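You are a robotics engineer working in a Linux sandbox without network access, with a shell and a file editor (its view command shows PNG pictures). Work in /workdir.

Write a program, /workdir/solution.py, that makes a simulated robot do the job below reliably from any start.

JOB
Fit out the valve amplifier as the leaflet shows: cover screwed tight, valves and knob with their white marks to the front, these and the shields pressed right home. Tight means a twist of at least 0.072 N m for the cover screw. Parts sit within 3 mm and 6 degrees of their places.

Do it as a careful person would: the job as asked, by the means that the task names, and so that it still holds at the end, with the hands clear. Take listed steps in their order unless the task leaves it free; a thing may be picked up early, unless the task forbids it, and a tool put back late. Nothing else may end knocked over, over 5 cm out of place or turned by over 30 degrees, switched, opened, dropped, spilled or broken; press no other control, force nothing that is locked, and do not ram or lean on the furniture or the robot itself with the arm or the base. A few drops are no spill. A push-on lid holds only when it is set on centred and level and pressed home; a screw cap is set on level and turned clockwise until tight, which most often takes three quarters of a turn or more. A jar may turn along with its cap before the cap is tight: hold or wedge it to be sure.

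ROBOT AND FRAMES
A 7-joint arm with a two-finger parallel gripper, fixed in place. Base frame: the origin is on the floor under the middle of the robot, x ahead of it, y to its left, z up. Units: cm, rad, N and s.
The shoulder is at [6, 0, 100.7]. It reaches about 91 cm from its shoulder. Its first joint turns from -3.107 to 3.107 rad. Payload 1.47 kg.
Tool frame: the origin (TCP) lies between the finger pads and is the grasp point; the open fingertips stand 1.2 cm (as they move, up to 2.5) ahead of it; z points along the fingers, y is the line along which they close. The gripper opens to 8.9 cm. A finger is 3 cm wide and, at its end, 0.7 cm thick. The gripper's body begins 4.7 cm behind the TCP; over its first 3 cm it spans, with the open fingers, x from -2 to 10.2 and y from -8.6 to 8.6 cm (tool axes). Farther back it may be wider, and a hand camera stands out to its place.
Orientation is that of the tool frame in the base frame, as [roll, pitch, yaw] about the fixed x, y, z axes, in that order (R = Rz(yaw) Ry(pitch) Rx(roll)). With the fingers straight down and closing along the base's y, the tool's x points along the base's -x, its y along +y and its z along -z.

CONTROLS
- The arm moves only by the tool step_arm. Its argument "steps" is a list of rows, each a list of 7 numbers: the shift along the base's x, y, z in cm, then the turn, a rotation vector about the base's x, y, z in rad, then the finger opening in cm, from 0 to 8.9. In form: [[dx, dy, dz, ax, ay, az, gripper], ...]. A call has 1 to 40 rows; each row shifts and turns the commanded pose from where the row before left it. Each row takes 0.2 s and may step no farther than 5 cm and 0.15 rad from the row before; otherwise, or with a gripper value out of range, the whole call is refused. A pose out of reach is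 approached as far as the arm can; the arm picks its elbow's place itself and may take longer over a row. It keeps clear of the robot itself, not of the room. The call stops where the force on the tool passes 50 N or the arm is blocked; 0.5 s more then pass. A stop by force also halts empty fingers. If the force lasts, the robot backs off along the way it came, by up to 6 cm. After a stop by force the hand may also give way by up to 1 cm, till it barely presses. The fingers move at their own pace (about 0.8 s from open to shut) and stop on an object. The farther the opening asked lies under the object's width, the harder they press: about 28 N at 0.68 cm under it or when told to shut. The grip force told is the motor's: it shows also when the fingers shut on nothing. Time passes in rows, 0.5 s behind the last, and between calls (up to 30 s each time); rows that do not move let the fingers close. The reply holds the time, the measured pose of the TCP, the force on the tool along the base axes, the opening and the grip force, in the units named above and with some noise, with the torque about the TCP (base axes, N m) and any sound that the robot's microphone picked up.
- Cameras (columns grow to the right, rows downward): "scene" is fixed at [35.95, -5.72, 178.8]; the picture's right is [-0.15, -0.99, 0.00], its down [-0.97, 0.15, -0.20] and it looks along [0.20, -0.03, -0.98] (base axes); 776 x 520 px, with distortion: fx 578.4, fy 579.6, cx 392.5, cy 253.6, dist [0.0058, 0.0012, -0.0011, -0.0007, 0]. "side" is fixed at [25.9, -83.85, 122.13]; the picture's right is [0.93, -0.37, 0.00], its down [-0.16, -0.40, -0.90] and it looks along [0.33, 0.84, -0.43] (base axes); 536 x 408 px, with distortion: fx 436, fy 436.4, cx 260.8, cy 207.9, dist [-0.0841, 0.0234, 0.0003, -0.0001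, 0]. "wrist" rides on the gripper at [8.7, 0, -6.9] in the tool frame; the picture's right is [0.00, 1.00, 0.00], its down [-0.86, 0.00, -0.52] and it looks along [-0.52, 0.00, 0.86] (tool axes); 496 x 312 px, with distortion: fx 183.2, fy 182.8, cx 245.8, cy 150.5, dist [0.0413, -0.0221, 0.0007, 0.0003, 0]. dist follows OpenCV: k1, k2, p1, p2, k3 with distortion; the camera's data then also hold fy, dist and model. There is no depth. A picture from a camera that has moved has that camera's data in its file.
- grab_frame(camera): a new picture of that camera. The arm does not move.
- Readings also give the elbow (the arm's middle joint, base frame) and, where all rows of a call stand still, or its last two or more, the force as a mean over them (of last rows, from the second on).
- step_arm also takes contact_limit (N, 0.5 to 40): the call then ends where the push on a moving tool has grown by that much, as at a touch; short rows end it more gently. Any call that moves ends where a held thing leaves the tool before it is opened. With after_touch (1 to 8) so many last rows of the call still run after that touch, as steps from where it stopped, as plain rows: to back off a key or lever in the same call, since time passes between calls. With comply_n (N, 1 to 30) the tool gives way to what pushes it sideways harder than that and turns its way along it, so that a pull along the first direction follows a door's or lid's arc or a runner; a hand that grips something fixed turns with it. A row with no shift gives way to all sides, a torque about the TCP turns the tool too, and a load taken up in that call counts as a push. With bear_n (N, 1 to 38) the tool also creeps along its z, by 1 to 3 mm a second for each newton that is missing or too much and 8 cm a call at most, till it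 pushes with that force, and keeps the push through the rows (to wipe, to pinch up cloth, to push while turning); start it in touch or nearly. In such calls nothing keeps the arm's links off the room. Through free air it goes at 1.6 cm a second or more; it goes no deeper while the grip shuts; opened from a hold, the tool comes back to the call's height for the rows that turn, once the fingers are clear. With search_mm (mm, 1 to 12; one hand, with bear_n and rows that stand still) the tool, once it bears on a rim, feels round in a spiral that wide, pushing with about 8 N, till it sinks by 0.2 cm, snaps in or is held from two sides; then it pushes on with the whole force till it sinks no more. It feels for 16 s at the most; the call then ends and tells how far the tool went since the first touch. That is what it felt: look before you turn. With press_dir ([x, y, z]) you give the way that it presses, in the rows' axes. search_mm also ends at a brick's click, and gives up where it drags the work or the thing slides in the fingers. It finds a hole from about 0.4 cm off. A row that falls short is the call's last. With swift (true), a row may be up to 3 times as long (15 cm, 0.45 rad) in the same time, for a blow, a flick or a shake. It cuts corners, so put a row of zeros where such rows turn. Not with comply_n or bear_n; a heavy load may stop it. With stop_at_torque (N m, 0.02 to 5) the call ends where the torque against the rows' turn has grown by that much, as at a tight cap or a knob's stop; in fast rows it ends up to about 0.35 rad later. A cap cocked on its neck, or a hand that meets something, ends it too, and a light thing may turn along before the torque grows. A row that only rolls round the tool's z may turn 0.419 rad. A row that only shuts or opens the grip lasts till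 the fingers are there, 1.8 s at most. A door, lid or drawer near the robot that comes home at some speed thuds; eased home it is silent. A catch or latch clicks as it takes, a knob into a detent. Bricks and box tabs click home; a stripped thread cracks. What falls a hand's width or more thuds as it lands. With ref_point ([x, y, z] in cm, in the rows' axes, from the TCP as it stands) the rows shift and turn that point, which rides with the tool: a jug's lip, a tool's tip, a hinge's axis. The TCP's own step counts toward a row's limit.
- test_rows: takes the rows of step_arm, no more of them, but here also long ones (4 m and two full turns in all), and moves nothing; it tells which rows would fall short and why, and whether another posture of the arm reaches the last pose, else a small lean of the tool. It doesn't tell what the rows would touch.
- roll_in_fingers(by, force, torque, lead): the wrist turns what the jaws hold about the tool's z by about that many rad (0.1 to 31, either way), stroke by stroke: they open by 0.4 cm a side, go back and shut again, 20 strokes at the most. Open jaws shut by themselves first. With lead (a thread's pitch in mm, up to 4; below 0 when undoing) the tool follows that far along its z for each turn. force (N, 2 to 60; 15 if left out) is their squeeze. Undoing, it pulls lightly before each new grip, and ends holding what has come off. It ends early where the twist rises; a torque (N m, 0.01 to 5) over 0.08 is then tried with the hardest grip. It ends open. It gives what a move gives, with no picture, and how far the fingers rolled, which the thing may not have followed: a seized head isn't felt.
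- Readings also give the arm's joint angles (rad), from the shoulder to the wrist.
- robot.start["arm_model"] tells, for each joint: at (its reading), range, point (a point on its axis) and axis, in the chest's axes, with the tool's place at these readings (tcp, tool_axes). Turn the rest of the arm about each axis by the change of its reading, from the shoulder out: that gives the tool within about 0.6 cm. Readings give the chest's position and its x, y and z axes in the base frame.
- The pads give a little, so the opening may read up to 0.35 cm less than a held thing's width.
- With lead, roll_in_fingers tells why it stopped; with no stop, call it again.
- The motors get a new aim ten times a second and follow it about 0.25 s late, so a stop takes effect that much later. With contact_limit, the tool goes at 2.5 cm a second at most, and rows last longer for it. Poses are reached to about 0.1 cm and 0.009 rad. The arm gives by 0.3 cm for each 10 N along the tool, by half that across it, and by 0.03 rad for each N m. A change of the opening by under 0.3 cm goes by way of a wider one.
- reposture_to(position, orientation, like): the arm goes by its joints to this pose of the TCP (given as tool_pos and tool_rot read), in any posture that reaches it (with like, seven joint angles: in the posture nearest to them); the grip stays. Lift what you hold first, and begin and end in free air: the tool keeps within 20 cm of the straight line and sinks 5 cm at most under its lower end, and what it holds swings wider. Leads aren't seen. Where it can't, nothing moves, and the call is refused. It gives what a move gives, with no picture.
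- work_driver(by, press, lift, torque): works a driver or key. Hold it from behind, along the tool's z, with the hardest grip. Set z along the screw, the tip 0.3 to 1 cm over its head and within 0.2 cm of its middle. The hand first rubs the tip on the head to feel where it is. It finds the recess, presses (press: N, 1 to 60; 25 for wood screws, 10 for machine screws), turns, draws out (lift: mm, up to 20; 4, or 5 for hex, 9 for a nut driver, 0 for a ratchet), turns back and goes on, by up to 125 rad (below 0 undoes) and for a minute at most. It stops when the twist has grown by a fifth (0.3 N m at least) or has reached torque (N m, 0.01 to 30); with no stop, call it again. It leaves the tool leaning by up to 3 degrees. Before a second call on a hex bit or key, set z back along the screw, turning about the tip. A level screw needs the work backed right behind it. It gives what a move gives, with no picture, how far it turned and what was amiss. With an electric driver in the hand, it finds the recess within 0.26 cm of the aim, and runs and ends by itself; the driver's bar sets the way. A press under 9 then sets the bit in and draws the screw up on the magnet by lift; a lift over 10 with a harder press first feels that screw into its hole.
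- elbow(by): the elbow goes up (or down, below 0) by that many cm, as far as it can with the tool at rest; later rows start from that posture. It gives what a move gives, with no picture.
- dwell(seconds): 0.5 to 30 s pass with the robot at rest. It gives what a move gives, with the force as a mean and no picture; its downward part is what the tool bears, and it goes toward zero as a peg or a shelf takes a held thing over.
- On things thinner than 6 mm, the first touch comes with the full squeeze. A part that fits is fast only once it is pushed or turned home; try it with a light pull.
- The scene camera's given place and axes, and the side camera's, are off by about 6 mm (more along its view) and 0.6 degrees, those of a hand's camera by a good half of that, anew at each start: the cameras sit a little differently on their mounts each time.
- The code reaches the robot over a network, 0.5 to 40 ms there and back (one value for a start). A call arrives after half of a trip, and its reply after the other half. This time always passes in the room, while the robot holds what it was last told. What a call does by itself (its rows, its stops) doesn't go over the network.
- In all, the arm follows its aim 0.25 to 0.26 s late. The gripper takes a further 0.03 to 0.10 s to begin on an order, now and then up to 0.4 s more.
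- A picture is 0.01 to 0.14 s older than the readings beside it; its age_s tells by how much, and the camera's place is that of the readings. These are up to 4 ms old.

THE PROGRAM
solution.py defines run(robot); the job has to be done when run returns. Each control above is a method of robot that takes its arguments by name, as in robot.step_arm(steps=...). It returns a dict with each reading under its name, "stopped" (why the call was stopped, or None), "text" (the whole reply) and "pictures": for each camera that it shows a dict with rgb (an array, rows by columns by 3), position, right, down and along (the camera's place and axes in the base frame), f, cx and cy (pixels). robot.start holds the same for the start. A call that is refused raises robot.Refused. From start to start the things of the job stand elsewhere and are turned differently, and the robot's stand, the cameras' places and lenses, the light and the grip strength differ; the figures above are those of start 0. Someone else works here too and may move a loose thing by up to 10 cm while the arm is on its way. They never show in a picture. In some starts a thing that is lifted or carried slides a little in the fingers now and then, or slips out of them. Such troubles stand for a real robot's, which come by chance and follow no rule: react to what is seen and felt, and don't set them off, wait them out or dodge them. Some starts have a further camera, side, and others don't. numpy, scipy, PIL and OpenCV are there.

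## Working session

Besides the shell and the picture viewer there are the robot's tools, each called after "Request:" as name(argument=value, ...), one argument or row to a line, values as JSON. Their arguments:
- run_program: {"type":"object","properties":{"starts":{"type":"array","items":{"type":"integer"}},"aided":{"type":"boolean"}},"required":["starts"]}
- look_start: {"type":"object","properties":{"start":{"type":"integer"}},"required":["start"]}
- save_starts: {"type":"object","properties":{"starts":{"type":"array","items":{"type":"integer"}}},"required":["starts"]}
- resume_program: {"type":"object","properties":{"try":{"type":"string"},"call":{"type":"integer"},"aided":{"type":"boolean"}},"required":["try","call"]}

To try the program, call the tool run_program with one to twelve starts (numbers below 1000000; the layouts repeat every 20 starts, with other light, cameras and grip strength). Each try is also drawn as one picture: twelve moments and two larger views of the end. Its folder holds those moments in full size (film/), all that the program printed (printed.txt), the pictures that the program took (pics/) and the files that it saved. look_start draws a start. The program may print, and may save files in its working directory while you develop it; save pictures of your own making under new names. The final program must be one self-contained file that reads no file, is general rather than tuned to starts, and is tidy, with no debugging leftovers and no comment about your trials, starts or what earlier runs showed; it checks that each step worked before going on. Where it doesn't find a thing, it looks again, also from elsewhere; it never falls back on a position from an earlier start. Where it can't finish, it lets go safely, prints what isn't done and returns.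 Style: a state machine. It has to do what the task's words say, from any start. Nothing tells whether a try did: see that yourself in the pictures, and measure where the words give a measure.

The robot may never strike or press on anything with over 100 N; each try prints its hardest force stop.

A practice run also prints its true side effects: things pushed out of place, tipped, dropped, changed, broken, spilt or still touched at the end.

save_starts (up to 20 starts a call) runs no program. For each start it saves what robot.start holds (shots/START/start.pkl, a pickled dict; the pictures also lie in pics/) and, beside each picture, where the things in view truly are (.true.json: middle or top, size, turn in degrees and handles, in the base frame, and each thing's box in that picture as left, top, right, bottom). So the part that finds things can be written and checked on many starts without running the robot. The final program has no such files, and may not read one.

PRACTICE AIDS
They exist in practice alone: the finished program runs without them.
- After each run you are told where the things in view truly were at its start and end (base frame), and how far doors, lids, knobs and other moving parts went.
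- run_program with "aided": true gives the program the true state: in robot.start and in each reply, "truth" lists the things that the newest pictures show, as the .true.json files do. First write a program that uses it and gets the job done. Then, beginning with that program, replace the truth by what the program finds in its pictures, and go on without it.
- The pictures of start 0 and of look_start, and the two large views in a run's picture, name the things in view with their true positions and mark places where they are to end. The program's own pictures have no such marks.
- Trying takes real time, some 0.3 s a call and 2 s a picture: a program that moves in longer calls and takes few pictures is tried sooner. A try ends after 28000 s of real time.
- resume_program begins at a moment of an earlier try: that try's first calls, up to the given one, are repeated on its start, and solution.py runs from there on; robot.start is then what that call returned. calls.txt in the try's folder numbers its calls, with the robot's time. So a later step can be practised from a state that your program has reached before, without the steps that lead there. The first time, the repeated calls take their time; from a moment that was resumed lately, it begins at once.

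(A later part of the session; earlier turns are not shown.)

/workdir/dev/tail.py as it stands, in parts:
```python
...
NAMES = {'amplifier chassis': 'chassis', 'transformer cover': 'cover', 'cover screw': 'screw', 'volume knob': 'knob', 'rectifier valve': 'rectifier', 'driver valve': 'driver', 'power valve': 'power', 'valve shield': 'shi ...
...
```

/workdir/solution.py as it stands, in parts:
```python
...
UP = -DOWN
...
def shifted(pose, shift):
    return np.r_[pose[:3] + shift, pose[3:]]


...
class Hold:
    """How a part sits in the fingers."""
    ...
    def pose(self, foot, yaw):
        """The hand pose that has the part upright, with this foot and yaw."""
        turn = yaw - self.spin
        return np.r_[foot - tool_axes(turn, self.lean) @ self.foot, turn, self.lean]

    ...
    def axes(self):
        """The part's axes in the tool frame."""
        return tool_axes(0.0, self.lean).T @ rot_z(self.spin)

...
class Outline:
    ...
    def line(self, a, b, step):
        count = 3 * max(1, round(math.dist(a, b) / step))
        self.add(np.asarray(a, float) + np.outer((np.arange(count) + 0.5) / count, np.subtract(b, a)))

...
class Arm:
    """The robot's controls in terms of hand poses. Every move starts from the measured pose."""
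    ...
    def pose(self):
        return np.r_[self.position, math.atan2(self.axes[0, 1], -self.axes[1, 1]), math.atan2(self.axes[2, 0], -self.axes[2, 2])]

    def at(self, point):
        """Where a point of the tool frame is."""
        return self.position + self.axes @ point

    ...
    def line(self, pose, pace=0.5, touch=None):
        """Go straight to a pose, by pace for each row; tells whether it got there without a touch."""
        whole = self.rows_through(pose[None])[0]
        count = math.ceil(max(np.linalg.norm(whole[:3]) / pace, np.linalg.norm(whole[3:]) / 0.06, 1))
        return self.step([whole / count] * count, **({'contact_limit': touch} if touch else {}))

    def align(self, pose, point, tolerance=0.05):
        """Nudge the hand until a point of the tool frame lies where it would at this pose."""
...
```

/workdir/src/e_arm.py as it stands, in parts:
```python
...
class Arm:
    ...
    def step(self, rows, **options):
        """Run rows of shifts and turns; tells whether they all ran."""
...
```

```bash
cd /workdir; cat dev/base.py | head -150; cat dev/e15.py; sed -n 44,60p runs/021_start1/calls.txt | cut -c1-200
```

```text
import math, pickle, time
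import numpy as np, cv2
from scipy.spatial.transform import Rotation as Rot
np.set_printoptions(precision=3, suppress=True, linewidth=200)

def rz(a):
    c, s = math.cos(a), math.sin(a)
    return np.array([[c, -s, 0], [s, c, 0], [0, 0, 1.0]])
def ry(a):
    c, s = math.cos(a), math.sin(a)
    return np.array([[c, 0, s], [0, 1.0, 0], [-s, 0, c]])
def rod(v):
    return cv2.Rodrigues(np.asarray(v, float))[0]
def logr(R):
    return Rot.from_matrix(R).as_rotvec()
def tool_R(yaw=0.0, tilt=0.0):
    """camera towards yaw; tilt>0 swings the fingers towards the camera side"""
    return rz(yaw) @ ry(-tilt) @ np.diag([1.0, -1.0, -1.0])
CAM_P = np.array([8.66, 0, -7.05]); CAM_A = np.array([-0.5168, 0, 0.856])
class Kin:
    def __init__(s, start):
        m = start['arm_model']; o = np.array(start['chest position']); C = np.array(start['chest axes']).T
        s.q0 = np.array(m['at']); s.lim = np.array(m['range'])
        s.pt = np.array(m['point']) @ C.T + o; s.ax = np.array(m['axis']) @ C.T
        s.ax /= np.linalg.norm(s.ax, axis=1)[:, None]
        s.p0 = C @ m['tcp'] + o; s.R0 = Rot.from_euler('xyz', start['tool_rot']).as_matrix()
    def fk(s, q):
        R = np.eye(3); t = np.zeros(3); P = np.empty((7, 3)); A = np.empty((7, 3))
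        for i in range(7):
            P[i] = R @ s.pt[i] + t; A[i] = R @ s.ax[i]
            Q = rod(A[i] * (q[i] - s.q0[i])); R = Q @ R; t = Q @ (t - P[i]) + P[i]
        return R @ s.p0 + t, R @ s.R0, P, A
    def ik(s, p, R, q=None):
        if q is None:
            az = math.atan2(p[1], p[0] - s.pt[0][0]); psi = (math.atan2(R[0, 1], -R[1, 1]) - az + math.pi) % (2 * math.pi) - math.pi
            q = np.array([az, 0.3, 0, 1.6, 0, 1.2, -psi])
        q = q.copy(); free = [0, 1, 3, 4, 5, 6]
        for it in range(40):
            pp, RR, P, A = s.fk(q)
            e = np.r_[p - pp, 30 * logr(R @ RR.T)]
            if np.abs(e).max() < 0.02: return q
            J = np.vstack([np.cross(A, pp - P).T, 30 * A.T])[:, free]
            dq = np.linalg.solve(J.T @ J + 1.0 * np.eye(6), J.T @ e)
            q[free] += dq * min(1, 0.5 / np.abs(dq).max())
            q[3] = max(q[3], 0.45)
        return None
class Arm:
    def __init__(s, robot):
        s.r = robot; s.log = []; s.take(robot.start); s.grip = min(8.9, robot.start['finger_gap'])
        s.cp, s.cR = s.p.copy(), s.R.copy(); s.kin = Kin(robot.start)
    def take(s, d):
        s.last = d
        if 'tool_pos' in d:
            s.p = np.array(d['tool_pos'], float); s.R = Rot.from_euler('xyz', d['tool_rot']).as_matrix(); s.q = np.array(d['joint angles'])
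        return d
    def send(s, rows, **kw):
        while rows:
            d = s.take(s.r.step_arm(steps=rows[:40], **kw)); rows = rows[40:]
            if d['stopped'] or 'out of reach' in d['text']:
                print('STOP', d['text'].replace('\n', ' | ')); s.cp, s.cR = s.p.copy(), s.R.copy(); return False
        return True
    def move(s, p, R=None, grip=None, lin=4.5, ang=0.14, hold=0, **kw):
        if R is None: R = s.cR
        if grip is not None: s.grip = grip
        dp = np.array(p) - s.cp; rv = logr(R @ s.cR.T)
        n = max(1, math.ceil(np.linalg.norm(dp) / lin), math.ceil(np.linalg.norm(rv) / ang))
        rows = [[*map(float, dp / n), *map(float, rv / n), float(s.grip)]] * n + [[0, 0, 0, 0, 0, 0, float(s.grip)]] * hold
        if s.send(rows, **kw): s.cp, s.cR = np.array(p, float), R
        return s.last
    def jmove(s, p, R, hold=1):
        q1 = s.kin.ik(np.array(p, float), R)
        if q1 is None or (q1 < s.kin.lim[:, 0]).any() or (q1 > s.kin.lim[:, 1]).any():
            print('NO IK', p, q1); return False
        q0 = s.q; n = 2
        e0 = s.cp - s.kin.fk(q0)[0]; r0 = logr(s.cR @ s.kin.fk(q0)[1].T)
        while True:
            poses = [(s.cp, s.cR)]
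            for k in range(1, n):
                f = k / n; pp, RR = s.kin.fk(q0 + (q1 - q0) * f)[:2]; pp = pp + e0 * (1 - f)
                pp[2] = max(pp[2], s.cp[2] + (p[2] - s.cp[2]) * f)
                poses.append((pp, rod(r0 * (1 - f)) @ RR))
            poses.append((np.array(p, float), R))
            rows = np.array([[*(b[0] - a[0]), *logr(b[1] @ a[1].T), s.grip] for a, b in zip(poses, poses[1:])])
            if np.linalg.norm(rows[:, :3], axis=1).max() < 4.8 and np.linalg.norm(rows[:, 3:6], axis=1).max() < 0.145: break
            n += 1
        ok = s.send(rows.tolist() + [[0, 0, 0, 0, 0, 0, float(s.grip)]] * hold)
        if ok: s.cp, s.cR = np.array(p, float), R
        s.qwant = q1
        return ok
    def shot(s, tag='', cam='wrist'):
        d = s.r.grab_frame(camera=cam)
        s.log.append(dict(tag=tag, cam=cam, pic=d['pictures'][cam], p=s.p.copy(), R=s.R.copy(), cp=s.cp.copy(), cR=s.cR.copy(), d={k: v for k, v in d.items() if k != 'pictures'}, last={k: v for k, v in s.last.items() if k != 'pictures'}))
        return d
    def view(s, target, dist, yaw=0.0, tilt=0.0, tag='', via=None):
        R = tool_R(yaw, tilt)
        p = np.array(target) - R @ (CAM_A * dist + CAM_P)
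        if via:
            s.move([s.cp[0], s.cp[1], max(via, s.cp[2])])
            if not s.jmove([p[0], p[1], max(via, p[2])], R): return
            s.move(p, R, hold=2)
        elif not s.jmove(p, R, hold=2): return
        s.take(s.r.dwell(seconds=0.5))
        print(tag, np.round(p, 2), np.round(s.p - p, 2), np.round(logr(s.R @ R.T), 4), s.q, s.q - s.qwant)
        return s.shot(tag)
    def save(s):
        pickle.dump(s.log, open('log.pkl', 'wb'))
    def say(s, tag=''):
        d = s.last
        extra = [l for l in d['text'].split('\n') if l.split(':')[0] not in ('t', 'tool_pos', 'tool_rot', 'force', 'moment', 'finger_gap', 'gripper_force', 'joint angles', 'elbow', 'chest position', 'chest axes', "joints allow a turn about the tool's z of")]
        print(f"{tag} t={d['t']} p={s.p + s.b} dp={s.p - s.cp} dR={logr(s.R @ s.cR.T)} F={d['force']} M={d['moment']} gap={d['finger_gap']} gf={d['gripper_force']} J3={s.q[2]}", [e[:150] for e in extra])
    def bias(s):
        s.b = np.zeros(3)
    def rep(s, P, R):
        p = np.array(P) - s.b
        q = s.kin.ik(p, R)
        s.take(s.r.reposture_to(position=p.tolist(), orientation=Rot.from_matrix(R).as_euler('xyz').tolist(), like=q.tolist()))
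        s.cp, s.cR = p, R
    def to(s, P, R=None, n=0, **kw):
        """move from the measured pose"""
        R = s.cR if R is None else R
        P = np.array(P, float); s.move(P, R, **kw)
        for i in range(n):
            if np.linalg.norm(s.p - P) < 0.06: break
            s.move(s.cp + 0.8 * (P - s.p), R)
    def raw(s, rows, **kw):
        s.take(s.r.step_arm(steps=[list(map(float, r)) for r in rows], **kw))
    def tr(s, *names):
        d = s.shot('tr')
        for x in d['truth']:
            if any(n in x['name'] for n in names) and 'block' not in x['name']: print('    ', x['name'][-12:], *[x[k] for k in ('centre', 'yaw', 'tilt', 'pivot', 'now') if k in x])
    def fingers(s, g, n=1):
        s.grip = g; s.raw([[0, 0, 0, 0, 0, 0, g]] * n)
    def get(s, name, cam='wrist', near=None):
        T = [x for x in s.shot('get', cam)['truth'] if x['name'] == name]
        if near is not None: T.sort(key=lambda x: np.hypot(*(np.array(x['centre'][:2]) - near[:2])))
        return T[0]
    def tipto(s, X, R, tip, n=4, tol=0.05):
        s.to(X - R @ tip, R)
        for i in range(n):
            e = X - (s.p + s.R @ tip)
            if np.linalg.norm(e) < tol: break
            s.move(s.cp + 0.8 * e, R)
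def run(robot):
    a = Arm(robot); a.bias()
    cam = np.array(robot.start['pictures']['side']['position'])
    P = a.p - [0, 0, 6]; yaw = math.atan2(*(P - cam)[1::-1])
    a.rep(P, tool_R(yaw + math.pi))
    for g in (8.9, 7.4, 4.2, 2.2):
        a.fingers(g); a.take(robot.dwell(seconds=0.5)); a.shot(g, 'side')
    a.rep(P, tool_R(yaw))
    for g in (0.9, 6.0):
        a.fingers(g); a.take(robot.dwell(seconds=0.5)); a.shot(g, 'side')
    a.save()
44 81.7 s step_arm
45 82.8 s step_arm
46 84.0 s step_arm
47 87.7 s step_arm
48 87.7 s grab_frame
49 88.9 s step_arm
50 89.6 s step_arm
51 90.4 s step_arm
52 91.1 s step_arm
53 91.8 s step_arm
54 93.8 s step_arm
55 106.4 s step_arm
56 108.1 s step_arm
57 109.0 s step_arm
58 110.2 s step_arm
59 110.2 s grab_frame
60 112.8 s step_arm
```

```bash
cd /workdir; cat > dev/xk.sh <<'EOF'
#!/bin/bash
# xk.sh experiment.py : sources + dev tail + experiment
cd /workdir
(cat src/[a-f]_*.py dev/tail.py; echo "TIGHTEN=True; VERBOSE=False; ONLY=None"; cat dev/xlib.py "$1") > solution.py
python3 -m py_compile solution.py && wc -l solution.py
EOF
chmod +x dev/xk.sh
cat > dev/xlib.py <<'EOF'


def truths(robot, *names, cam='wrist'):
    T = robot.grab_frame(camera=cam)['truth']
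    return [x for x in T if NAMES.get(x['name']) in names]
def show(T):
    return [(x['name'][-6:], x['centre'], x['yaw'], x['tilt']) for x in T]
def say(arm, tag=''):
    d = arm.reply
    extra = [l for l in d['text'].split('\n') if l.split(':')[0] not in ('t', 'tool_pos', 'tool_rot', 'force', 'mean force', 'moment', 'finger_gap', 'gripper_force', 'joint angles', 'elbow', 'chest position', 'chest axes', "joints allow a turn about the tool's z of")]
    print(tag, f"t={d['t']} p={d['tool_pos']} F={d.get('mean force', d['force'])} gap={d['finger_gap']}", [e[:60] for e in extra])
EOF
cat > dev/x1.py <<'EOF'
def run(robot):
    arm = Arm(robot); arm.opening = 0.0
    T = truths(robot, 'screw', 'cover', 'chassis'); print(show(T))
    s = min((x for x in T if 'screw' in x['name']), key=lambda x: math.dist(x['centre'], arm.position))
    foot = arm.axes.T @ (np.array(s['centre']) - UP - arm.position); print('foot', foot)
    hold = Hold('screw', foot, 0.0, 0.0); yaw = arm.pose[3]
    post = np.array([50.40, -1.90, 84.0])
    for dx, dy in [(0, 0.05), (0, 0.15), (0, -0.05), (0, 0.25), (0.1, 0.05), (-0.1, 0.05), (0.18, 0.05), (0, -0.12)]:
        p = lambda h: hold.pose(post + [dx, dy, h], yaw)
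        arm.line(p(0.5)); arm.align(p(0.3), foot, 0.04); arm.align(p(0.15), foot, 0.03)
        a = arm.at(foot) - post
        ok = arm.line(p(-1.3), pace=0.1, touch=1.5)
        print((dx, dy), 'start', a, 'end', arm.at(foot) - post, ok, arm.reply['force'])
        T = truths(robot, 'screw', 'cover'); print('    ', show([x for x in T if x['centre'][2] > 80]))
        arm.line(shifted(arm.pose, UP * (post[2] + 0.5 - arm.at(foot)[2])), pace=0.3)
EOF
dev/xk.sh dev/x1.py
```

```text
1525 solution.py
```

Request:
resume_program(
  try="021_start1",
  call=48,
  aided=true,
)

```text
start 1: the program ran to its end; ended at 162 s after 96 calls; force stops 0; side effects: triode screw is still touched; picture: runs/022_start1/film.png
truly, at the start (base frame, cm): amplifier chassis middle [43.8, 2.0, 78.5], turned -90.0 degrees; transformer cover middle [45.4, -25.3, 75.6], turned -81.0 degrees; cover screw middle [55.7, -26.3, 75.6], turned -175.0 degrees; cover screw middle [56.1, -29.9, 75.6], turned -175.0 degrees; volume knob middle [55.1, -17.1, 73.9], turned -27.0 degrees; rectifier valve middle [50.3, 23.2, 79.5], turned -147.0 degrees; driver valve middle [38.5, 30.7, 78.6], turned 153.0 degrees; driver valve middle [42.3, 23.4, 78.6], turned -132.0 degrees; power valve middle [46.5, 30.5, 80.4], turned 138.0 degrees; power valve middle [54.5, 30.2, 80.4], turned -167.0 degrees; valve shield middle [35.5, -17.4, 77.1], turned 31.0 degrees; valve shield middle [37.1, -24.8, 77.1], turned 152.0 degrees; valve rack middle [46.4, 26.9, 74.3], turned -92.0 degrees; cross screwdriver middle [61.3, 9.8, 74.5], turned -86.0 degrees
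truly, at the end (base frame, cm): amplifier chassis middle [43.8, 2.0, 78.5], turned -90.0 degrees; transformer cover middle [50.4, 1.9, 81.4], turned -88.0 degrees; cover screw middle [50.4, -2.0, 85.4], turned -123.0 degrees; cover screw middle [56.1, -29.9, 75.6], turned -174.0 degrees; volume knob middle [55.1, -17.1, 73.9], turned -27.0 degrees; rectifier valve middle [50.3, 23.2, 79.5], turned -147.0 degrees; driver valve middle [38.5, 30.7, 78.6], turned 153.0 degrees; driver valve middle [42.3, 23.4, 78.6], turned -132.0 degrees; power valve middle [46.5, 30.5, 80.4], turned 138.0 degrees; power valve middle [54.5, 30.2, 80.4], turned -167.0 degrees; valve shield middle [35.5, -17.4, 77.1], turned 31.0 degrees; valve shield middle [37.1, -24.8, 77.1], turned 152.0 degrees; cross screwdriver middle [61.3, 9.8, 74.5], turned -86.0 degrees; electric cross screwdriver middle [64.0, -26.9, 88.9], turned -91.0 degrees; way bar (green end pushed in: it drives in; red: o middle [63.5, -26.9, 83.8], slid to 0.5 (shut -0.5, open 0.5); amplifier leaflet middle [77.9, 5.5, 86.3], turned -90.0 degrees
truly, parts that move: way bar (green end pushed in: it drives in; red: o slides from -5 (shut) to 5 (open) mm: 5 at the start, 5 to 5 on the way, 5 at the end; electric cross screwdriver shaft turns from 0 (shut) to 360 (open) degrees: -0 at the start, -0 to -0 on the way, -0 at the end
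[('hassis', [43.8, 2.0, 78.5], -90.0, 0), (' cover', [50.4, 2.1, 81.4], -90.0, 0), (' screw', [50.4, -1.7, 86.8], -126.0, 1), (' screw', [56.1, -29.9, 75.6], -174.0, 0)]
foot [ 0.07 -0.02  4.06]
(0, 0.05) start [-0.05  0.09  0.13] end [-0.01  0.05 -0.67] False [0.9, -1.0, -0.5]
     [(' cover', [50.4, 2.1, 81.4], -90.0, 0), (' screw', [50.4, -1.9, 84.3], -126.0, 1)]
(0, 0.15) start [-0.07  0.17  0.12] end [ 0.13  0.06 -0.18] False [0.5, 0.1, -0.2]
     [(' cover', [50.4, 2.1, 81.4], -89.0, 0), (' screw', [50.5, -1.9, 84.8], -124.0, 3)]
(0, -0.05) start [-0.01 -0.04  0.17] end [-0.09 -0.06 -0.29] False [-0.9, -0.4, -0.4]
     [(' cover', [50.4, 2.0, 81.4], -89.0, 0), (' screw', [50.3, -2.0, 84.7], -123.0, 3)]
(0, 0.25) start [-0.14  0.26  0.04] end [-0.1   0.24  0.03] False [0.1, -0.6, 0.4]
     [(' cover', [50.4, 2.0, 81.4], -89.0, 0), (' screw', [50.3, -1.7, 85.0], -123.0, 3)]
(0.1, 0.05) start [ 0.08 -0.02 -0.01] end [ 0.15  0.02 -0.19] False [-0.1, -1.1, 0.4]
     [(' cover', [50.5, 2.0, 81.4], -88.0, 0), (' screw', [50.6, -1.9, 84.8], -124.0, 3)]
(-0.1, 0.05) start [-0.09 -0.07  0.13] end [-0.07 -0.06  0.04] False [-0.4, 0.6, 0.6]
     [(' cover', [50.5, 2.0, 81.4], -88.0, 0), (' screw', [50.3, -2.0, 85.0], -124.0, 2)]
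(0.18, 0.05) start [0.22 0.09 0.2 ] end [0.26 0.12 0.04] False [-0.6, -0.1, 0.7]
     [(' cover', [50.5, 2.0, 81.4], -88.0, 0), (' screw', [50.7, -1.8, 85.0], -123.0, 2)]
(0, -0.12) start [ 0.01 -0.09  0.19] end [-0.03 -0.1  -0.25] False [0.9, 0.3, 0.5]
     [(' cover', [50.5, 2.0, 81.4], -89.0, 0), (' screw', [50.4, -2.0, 84.7], -123.0, 3)]
```

```bash
cd /workdir; cat > dev/x2.py <<'EOF'
def run(robot):
    arm = Arm(robot); arm.opening = 0.0
    cmd = np.zeros(3); p0 = arm.position.copy(); A0 = arm.axes.copy()
    def go(d, n=1, tag='', **kw):
        nonlocal cmd
        arm.step([np.r_[d, 0, 0, 0]] * n, **kw); cmd = cmd + np.array(d) * n
        print(tag, 'cmd', cmd, 'err', arm.position - p0 - cmd, 'rot', 1000 * Rotation.from_matrix(arm.axes @ A0.T).as_rotvec(), 'J', arm.joints.round(3).tolist())
    for i in range(3): go([0, 0, 0], 1, 'still')
    go([0, 0, 0], 10, 'still10')
    for ax in range(3):
        for sg in (1, -1):
            for i in range(7): go(np.eye(3)[ax] * 0.05 * sg, 1, 'xyz'[ax])
    for i in range(8): go([0, 0, -0.1], 1, 'down')
    go([0, 0, 0.1], 8, 'up')
    go([0, 0, -0.1], 8, 'down')
    go([0, 0, 0.1], 8, 'up')
    go([0, 0, -0.1], 8, 'down', contact_limit=3)
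EOF
dev/xk.sh dev/x2.py
```

```text
1527 solution.py
```

Request:
resume_program(
  try="021_start1",
  call=48,
  aided=true,
)

```text
start 1: the program ran to its end; ended at 138 s after 58 calls; force stops 0; side effects: triode screw is still touched; picture: runs/023_start1/film.png
truly, at the start (base frame, cm): amplifier chassis middle [43.8, 2.0, 78.5], turned -90.0 degrees; transformer cover middle [45.4, -25.3, 75.6], turned -81.0 degrees; cover screw middle [55.7, -26.3, 75.6], turned -175.0 degrees; cover screw middle [56.1, -29.9, 75.6], turned -175.0 degrees; volume knob middle [55.1, -17.1, 73.9], turned -27.0 degrees; rectifier valve middle [50.3, 23.2, 79.5], turned -147.0 degrees; driver valve middle [38.5, 30.7, 78.6], turned 153.0 degrees; driver valve middle [42.3, 23.4, 78.6], turned -132.0 degrees; power valve middle [46.5, 30.5, 80.4], turned 138.0 degrees; power valve middle [54.5, 30.2, 80.4], turned -167.0 degrees; valve shield middle [35.5, -17.4, 77.1], turned 31.0 degrees; valve shield middle [37.1, -24.8, 77.1], turned 152.0 degrees; valve rack middle [46.4, 26.9, 74.3], turned -92.0 degrees; cross screwdriver middle [61.3, 9.8, 74.5], turned -86.0 degrees
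truly, at the end (base frame, cm): amplifier chassis middle [43.8, 2.0, 78.5], turned -90.0 degrees; transformer cover middle [50.4, 2.1, 81.4], turned -90.0 degrees; cover screw middle [50.5, -1.9, 86.3], turned -126.0 degrees; cover screw middle [56.1, -29.9, 75.6], turned -174.0 degrees; volume knob middle [55.1, -17.1, 73.9], turned -27.0 degrees; rectifier valve middle [50.3, 23.2, 79.5], turned -147.0 degrees; driver valve middle [38.5, 30.7, 78.6], turned 153.0 degrees; driver valve middle [42.3, 23.4, 78.6], turned -132.0 degrees; power valve middle [46.5, 30.5, 80.4], turned 138.0 degrees; power valve middle [54.5, 30.2, 80.4], turned -167.0 degrees; valve shield middle [35.5, -17.4, 77.1], turned 31.0 degrees; valve shield middle [37.1, -24.8, 77.1], turned 152.0 degrees; cross screwdriver middle [61.3, 9.8, 74.5], turned -86.0 degrees; electric cross screwdriver middle [64.0, -26.9, 88.9], turned -91.0 degrees; way bar (green end pushed in: it drives in; red: o middle [63.5, -26.9, 83.8], slid to 0.5 (shut -0.5, open 0.5); amplifier leaflet middle [77.9, 5.5, 86.3], turned -90.0 degrees
truly, parts that move: way bar (green end pushed in: it drives in; red: o slides from -5 (shut) to 5 (open) mm: 5 at the start, 5 to 5 on the way, 5 at the end
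 0.  0.3] err [-0.04 -0.19  0.35] rot [ 0.  0. -2.] J [-0.127, -0.012, 0.082, 2.243, 0.007, 0.909, -0.052]
z cmd [0.   0.   0.35] err [-0.05 -0.19  0.28] rot [ 0.  0. -2.] J [-0.127, -0.01, 0.082, 2.243, 0.007, 0.911, -0.052]
z cmd [0.  0.  0.3] err [-0.08 -0.18  0.19] rot [ 0.  0. -2.] J [-0.127, -0.009, 0.082, 2.244, 0.007, 0.908, -0.052]
z cmd [0.   0.   0.25] err [-0.08 -0.19  0.14] rot [ 0.  0. -2.] J [-0.127, -0.007, 0.082, 2.246, 0.005, 0.904, -0.052]
z cmd [0.  0.  0.2] err [-0.   -0.07  0.2 ] rot [ 0.  0. -2.] J [-0.126, -0.007, 0.084, 2.244, 0.005, 0.904, -0.051]
z cmd [0.   0.   0.15] err [-0.03 -0.08  0.1 ] rot [ 0.  0. -2.] J [-0.126, -0.003, 0.084, 2.246, 0.005, 0.901, -0.051]
z cmd [0.  0.  0.1] err [-0.02 -0.08  0.17] rot [ 0.  0. -2.] J [-0.126, -0.005, 0.084, 2.246, 0.005, 0.901, -0.051]
z cmd [0.   0.   0.05] err [-0.18 -0.15  0.25] rot [ 0.  0. -3.] J [-0.127, -0.009, 0.082, 2.251, 0.007, 0.901, -0.051]
z cmd [0. 0. 0.] err [-0.1  -0.04  0.17] rot [ 0.  0. -2.] J [-0.126, -0.005, 0.084, 2.25, 0.005, 0.897, -0.049]
down cmd [ 0.   0.  -0.1] err [-0.1  -0.05  0.29] rot [ 0.  0. -2.] J [-0.126, -0.007, 0.084, 2.25, 0.005, 0.897, -0.049]
down cmd [ 0.   0.  -0.2] err [-0.12 -0.05  0.27] rot [ 0.  0. -2.] J [-0.126, -0.005, 0.084, 2.251, 0.005, 0.895, -0.049]
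down cmd [ 0.   0.  -0.3] err [-0.14 -0.06  0.27] rot [ 0.  0. -2.] J [-0.126, -0.003, 0.084, 2.253, 0.005, 0.892, -0.049]
down cmd [ 0.   0.  -0.4] err [-0.13 -0.04  0.24] rot [ 0.  0. -2.] J [-0.126, -0.002, 0.084, 2.255, 0.005, 0.888, -0.049]
down cmd [ 0.   0.  -0.5] err [-0.08 -0.22  0.23] rot [ 0.  0. -3.] J [-0.127, 0.002, 0.082, 2.255, 0.005, 0.885, -0.052]
down cmd [ 0.   0.  -0.6] err [-0.08 -0.19  0.24] rot [ 0.  0. -2.] J [-0.127, 0.003, 0.082, 2.257, 0.005, 0.881, -0.052]
down cmd [ 0.   0.  -0.7] err [-0.04 -0.15  0.23] rot [ 0.  0. -2.] J [-0.127, 0.007, 0.082, 2.257, 0.005, 0.878, -0.051]
down cmd [ 0.   0.  -0.8] err [-0.07 -0.19  0.19] rot [ 0.  0. -2.] J [-0.127, 0.009, 0.082, 2.258, 0.005, 0.874, -0.051]
up cmd [0. 0. 0.] err [-0.05 -0.16  0.14] rot [ 0.  0. -3.] J [-0.126, -0.003, 0.082, 2.25, 0.005, 0.895, -0.051]
down cmd [ 0.   0.  -0.8] err [-0.   -0.13  0.28] rot [ 0.  0. -2.] J [-0.126, 0.009, 0.082, 2.255, 0.005, 0.878, -0.049]
up cmd [0. 0. 0.] err [-0.03 -0.04  0.23] rot [ 0.  0. -2.] J [-0.124, -0.003, 0.082, 2.248, 0.005, 0.899, -0.049]
down cmd [ 0.   0.  -0.8] err [ 0.07 -0.18  0.29] rot [ 0.  0. -2.] J [-0.126, 0.01, 0.08, 2.253, 0.003, 0.878, -0.051]
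```

```bash
cd /workdir; head -42 runs/023_start1/printed.txt | cut -c1-150
```

```text
still cmd [0. 0. 0.] err [ 0.02 -0.01 -0.01] rot [ 0.  0. -2.] J [-0.126, 0.002, 0.086, 2.248, 0.005, 0.892, -0.047]
still cmd [0. 0. 0.] err [ 0.03 -0.01 -0.01] rot [ 0.  0. -2.] J [-0.126, 0.002, 0.086, 2.248, 0.005, 0.892, -0.047]
still cmd [0. 0. 0.] err [ 0.03 -0.02 -0.01] rot [ 0.  0. -2.] J [-0.126, 0.002, 0.086, 2.248, 0.005, 0.892, -0.047]
still10 cmd [0. 0. 0.] err [ 0.03 -0.02 -0.01] rot [ 0.  0. -2.] J [-0.126, 0.002, 0.086, 2.248, 0.005, 0.892, -0.047]
x cmd [0.05 0.   0.  ] err [-0.02 -0.01 -0.01] rot [ 0.  0. -2.] J [-0.126, 0.002, 0.086, 2.248, 0.005, 0.892, -0.047]
x cmd [0.1 0.  0. ] err [-0.02 -0.01  0.15] rot [ 0.  0. -2.] J [-0.126, 0.0, 0.086, 2.244, 0.005, 0.897, -0.047]
x cmd [0.15 0.   0.  ] err [ 0.01 -0.06  0.12] rot [ 0.  0. -2.] J [-0.127, 0.003, 0.084, 2.241, 0.005, 0.897, -0.049]
x cmd [0.2 0.  0. ] err [ 0.06 -0.1   0.14] rot [ 0.  0. -2.] J [-0.127, 0.005, 0.084, 2.238, 0.005, 0.897, -0.049]
x cmd [0.25 0.   0.  ] err [-0.01 -0.09  0.13] rot [ 0.  0. -2.] J [-0.127, 0.005, 0.084, 2.239, 0.005, 0.897, -0.049]
x cmd [0.3 0.  0. ] err [ 0.03 -0.14  0.16] rot [ 0.  0. -2.] J [-0.127, 0.009, 0.084, 2.234, 0.003, 0.899, -0.049]
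x cmd [0.35 0.   0.  ] err [ 0.03 -0.06  0.15] rot [ 0.  0. -2.] J [-0.126, 0.01, 0.084, 2.232, 0.003, 0.899, -0.047]
x cmd [0.3 0.  0. ] err [ 0.07 -0.07  0.14] rot [ 0.  0. -2.] J [-0.126, 0.01, 0.084, 2.234, 0.003, 0.899, -0.047]
x cmd [0.25 0.   0.  ] err [ 0.08 -0.16  0.14] rot [ 0.  0. -3.] J [-0.127, 0.009, 0.084, 2.234, 0.005, 0.899, -0.051]
x cmd [0.2 0.  0. ] err [ 0.14 -0.15  0.15] rot [ 0.  0. -2.] J [-0.127, 0.009, 0.084, 2.234, 0.003, 0.899, -0.051]
x cmd [0.15 0.   0.  ] err [ 0.03 -0.2   0.13] rot [ 0.  0. -3.] J [-0.127, 0.005, 0.082, 2.239, 0.005, 0.897, -0.051]
x cmd [0.1 0.  0. ] err [ 0.1  -0.19  0.14] rot [ 0.  0. -2.] J [-0.127, 0.005, 0.082, 2.239, 0.005, 0.897, -0.051]
x cmd [0.05 0.   0.  ] err [ 0.04 -0.14  0.11] rot [ 0.  0. -2.] J [-0.127, 0.002, 0.084, 2.243, 0.005, 0.897, -0.051]
x cmd [0. 0. 0.] err [-0.04 -0.18  0.1 ] rot [ 0.  0. -3.] J [-0.127, -0.003, 0.082, 2.248, 0.005, 0.895, -0.052]
y cmd [0.   0.05 0.  ] err [-0.07 -0.08  0.13] rot [ 0.  0. -2.] J [-0.126, -0.003, 0.084, 2.25, 0.005, 0.895, -0.049]
y cmd [0.  0.1 0. ] err [-0.07 -0.15  0.13] rot [ 0.  0. -2.] J [-0.126, -0.003, 0.084, 2.25, 0.005, 0.895, -0.049]
y cmd [0.   0.15 0.  ] err [-0.07 -0.2   0.13] rot [ 0.  0. -2.] J [-0.126, -0.003, 0.084, 2.25, 0.005, 0.895, -0.049]
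y cmd [0.  0.2 0. ] err [-0.02 -0.15  0.14] rot [ 0.  0. -2.] J [-0.126, -0.002, 0.086, 2.248, 0.005, 0.897, -0.047]
y cmd [0.   0.25 0.  ] err [-0.02 -0.22  0.14] rot [ 0.  0. -2.] J [-0.126, -0.002, 0.086, 2.248, 0.005, 0.895, -0.047]
y cmd [0.  0.3 0. ] err [-0.07 -0.13  0.24] rot [ 0.  0. -2.] J [-0.124, -0.005, 0.086, 2.248, 0.005, 0.899, -0.044]
y cmd [0.   0.35 0.  ] err [ 0.01 -0.05  0.22] rot [ 0.  0. -2.] J [-0.122, -0.003, 0.087, 2.246, 0.005, 0.899, -0.042]
y cmd [0.  0.3 0. ] err [ 0.08 -0.09  0.11] rot [ 0.  0. -2.] J [-0.124, 0.0, 0.087, 2.244, 0.005, 0.897, -0.042]
y cmd [0.   0.25 0.  ] err [ 0.04 -0.11  0.12] rot [ 0.  0. -3.] J [-0.124, -0.002, 0.086, 2.246, 0.005, 0.897, -0.045]
y cmd [0.  0.2 0. ] err [-0.03 -0.16  0.12] rot [ 0.  0. -2.] J [-0.126, -0.002, 0.086, 2.248, 0.005, 0.895, -0.047]
y cmd [0.   0.15 0.  ] err [-0.01 -0.11  0.23] rot [ 0.  0. -2.] J [-0.126, -0.003, 0.084, 2.246, 0.005, 0.899, -0.047]
y cmd [0.  0.1 0. ] err [-0.01 -0.05  0.21] rot [ 0.  0. -2.] J [-0.126, -0.003, 0.086, 2.246, 0.005, 0.899, -0.047]
y cmd [0.   0.05 0.  ] err [ 0.07 -0.06  0.23] rot [ 0.  0. -2.] J [-0.126, 0.0, 0.084, 2.243, 0.005, 0.899, -0.047]
y cmd [0. 0. 0.] err [ 0.03 -0.12  0.29] rot [ 0.  0. -3.] J [-0.127, -0.003, 0.082, 2.244, 0.005, 0.902, -0.051]
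z cmd [0.   0.   0.05] err [ 0.03 -0.1   0.23] rot [ 0.  0. -2.] J [-0.127, -0.003, 0.084, 2.244, 0.005, 0.902, -0.051]
z cmd [0.  0.  0.1] err [ 0.03 -0.1   0.18] rot [ 0.  0. -2.] J [-0.127, -0.003, 0.084, 2.244, 0.005, 0.902, -0.051]
z cmd [0.   0.   0.15] err [ 0.05 -0.1   0.28] rot [ 0.  0. -2.] J [-0.127, -0.005, 0.084, 2.243, 0.005, 0.904, -0.051]
z cmd [0.  0.  0.2] err [ 0.04 -0.1   0.21] rot [ 0.  0. -2.] J [-0.127, -0.005, 0.084, 2.243, 0.005, 0.904, -0.051]
z cmd [0.   0.   0.25] err [-0.02 -0.11  0.28] rot [ 0.  0. -2.] J [-0.127, -0.009, 0.084, 2.241, 0.005, 0.908, -0.051]
z cmd [0.  0.  0.3] err [-0.04 -0.19  0.35] rot [ 0.  0. -2.] J [-0.127, -0.012, 0.082, 2.243, 0.007, 0.909, -0.052]
z cmd [0.   0.   0.35] err [-0.05 -0.19  0.28] rot [ 0.  0. -2.] J [-0.127, -0.01, 0.082, 2.243, 0.007, 0.911, -0.052]
z cmd [0.  0.  0.3] err [-0.08 -0.18  0.19] rot [ 0.  0. -2.] J [-0.127, -0.009, 0.082, 2.244, 0.007, 0.908, -0.052]
z cmd [0.   0.   0.25] err [-0.08 -0.19  0.14] rot [ 0.  0. -2.] J [-0.127, -0.007, 0.082, 2.246, 0.005, 0.904, -0.052]
z cmd [0.  0.  0.2] err [-0.   -0.07  0.2 ] rot [ 0.  0. -2.] J [-0.126, -0.007, 0.084, 2.244, 0.005, 0.904, -0.051]
```

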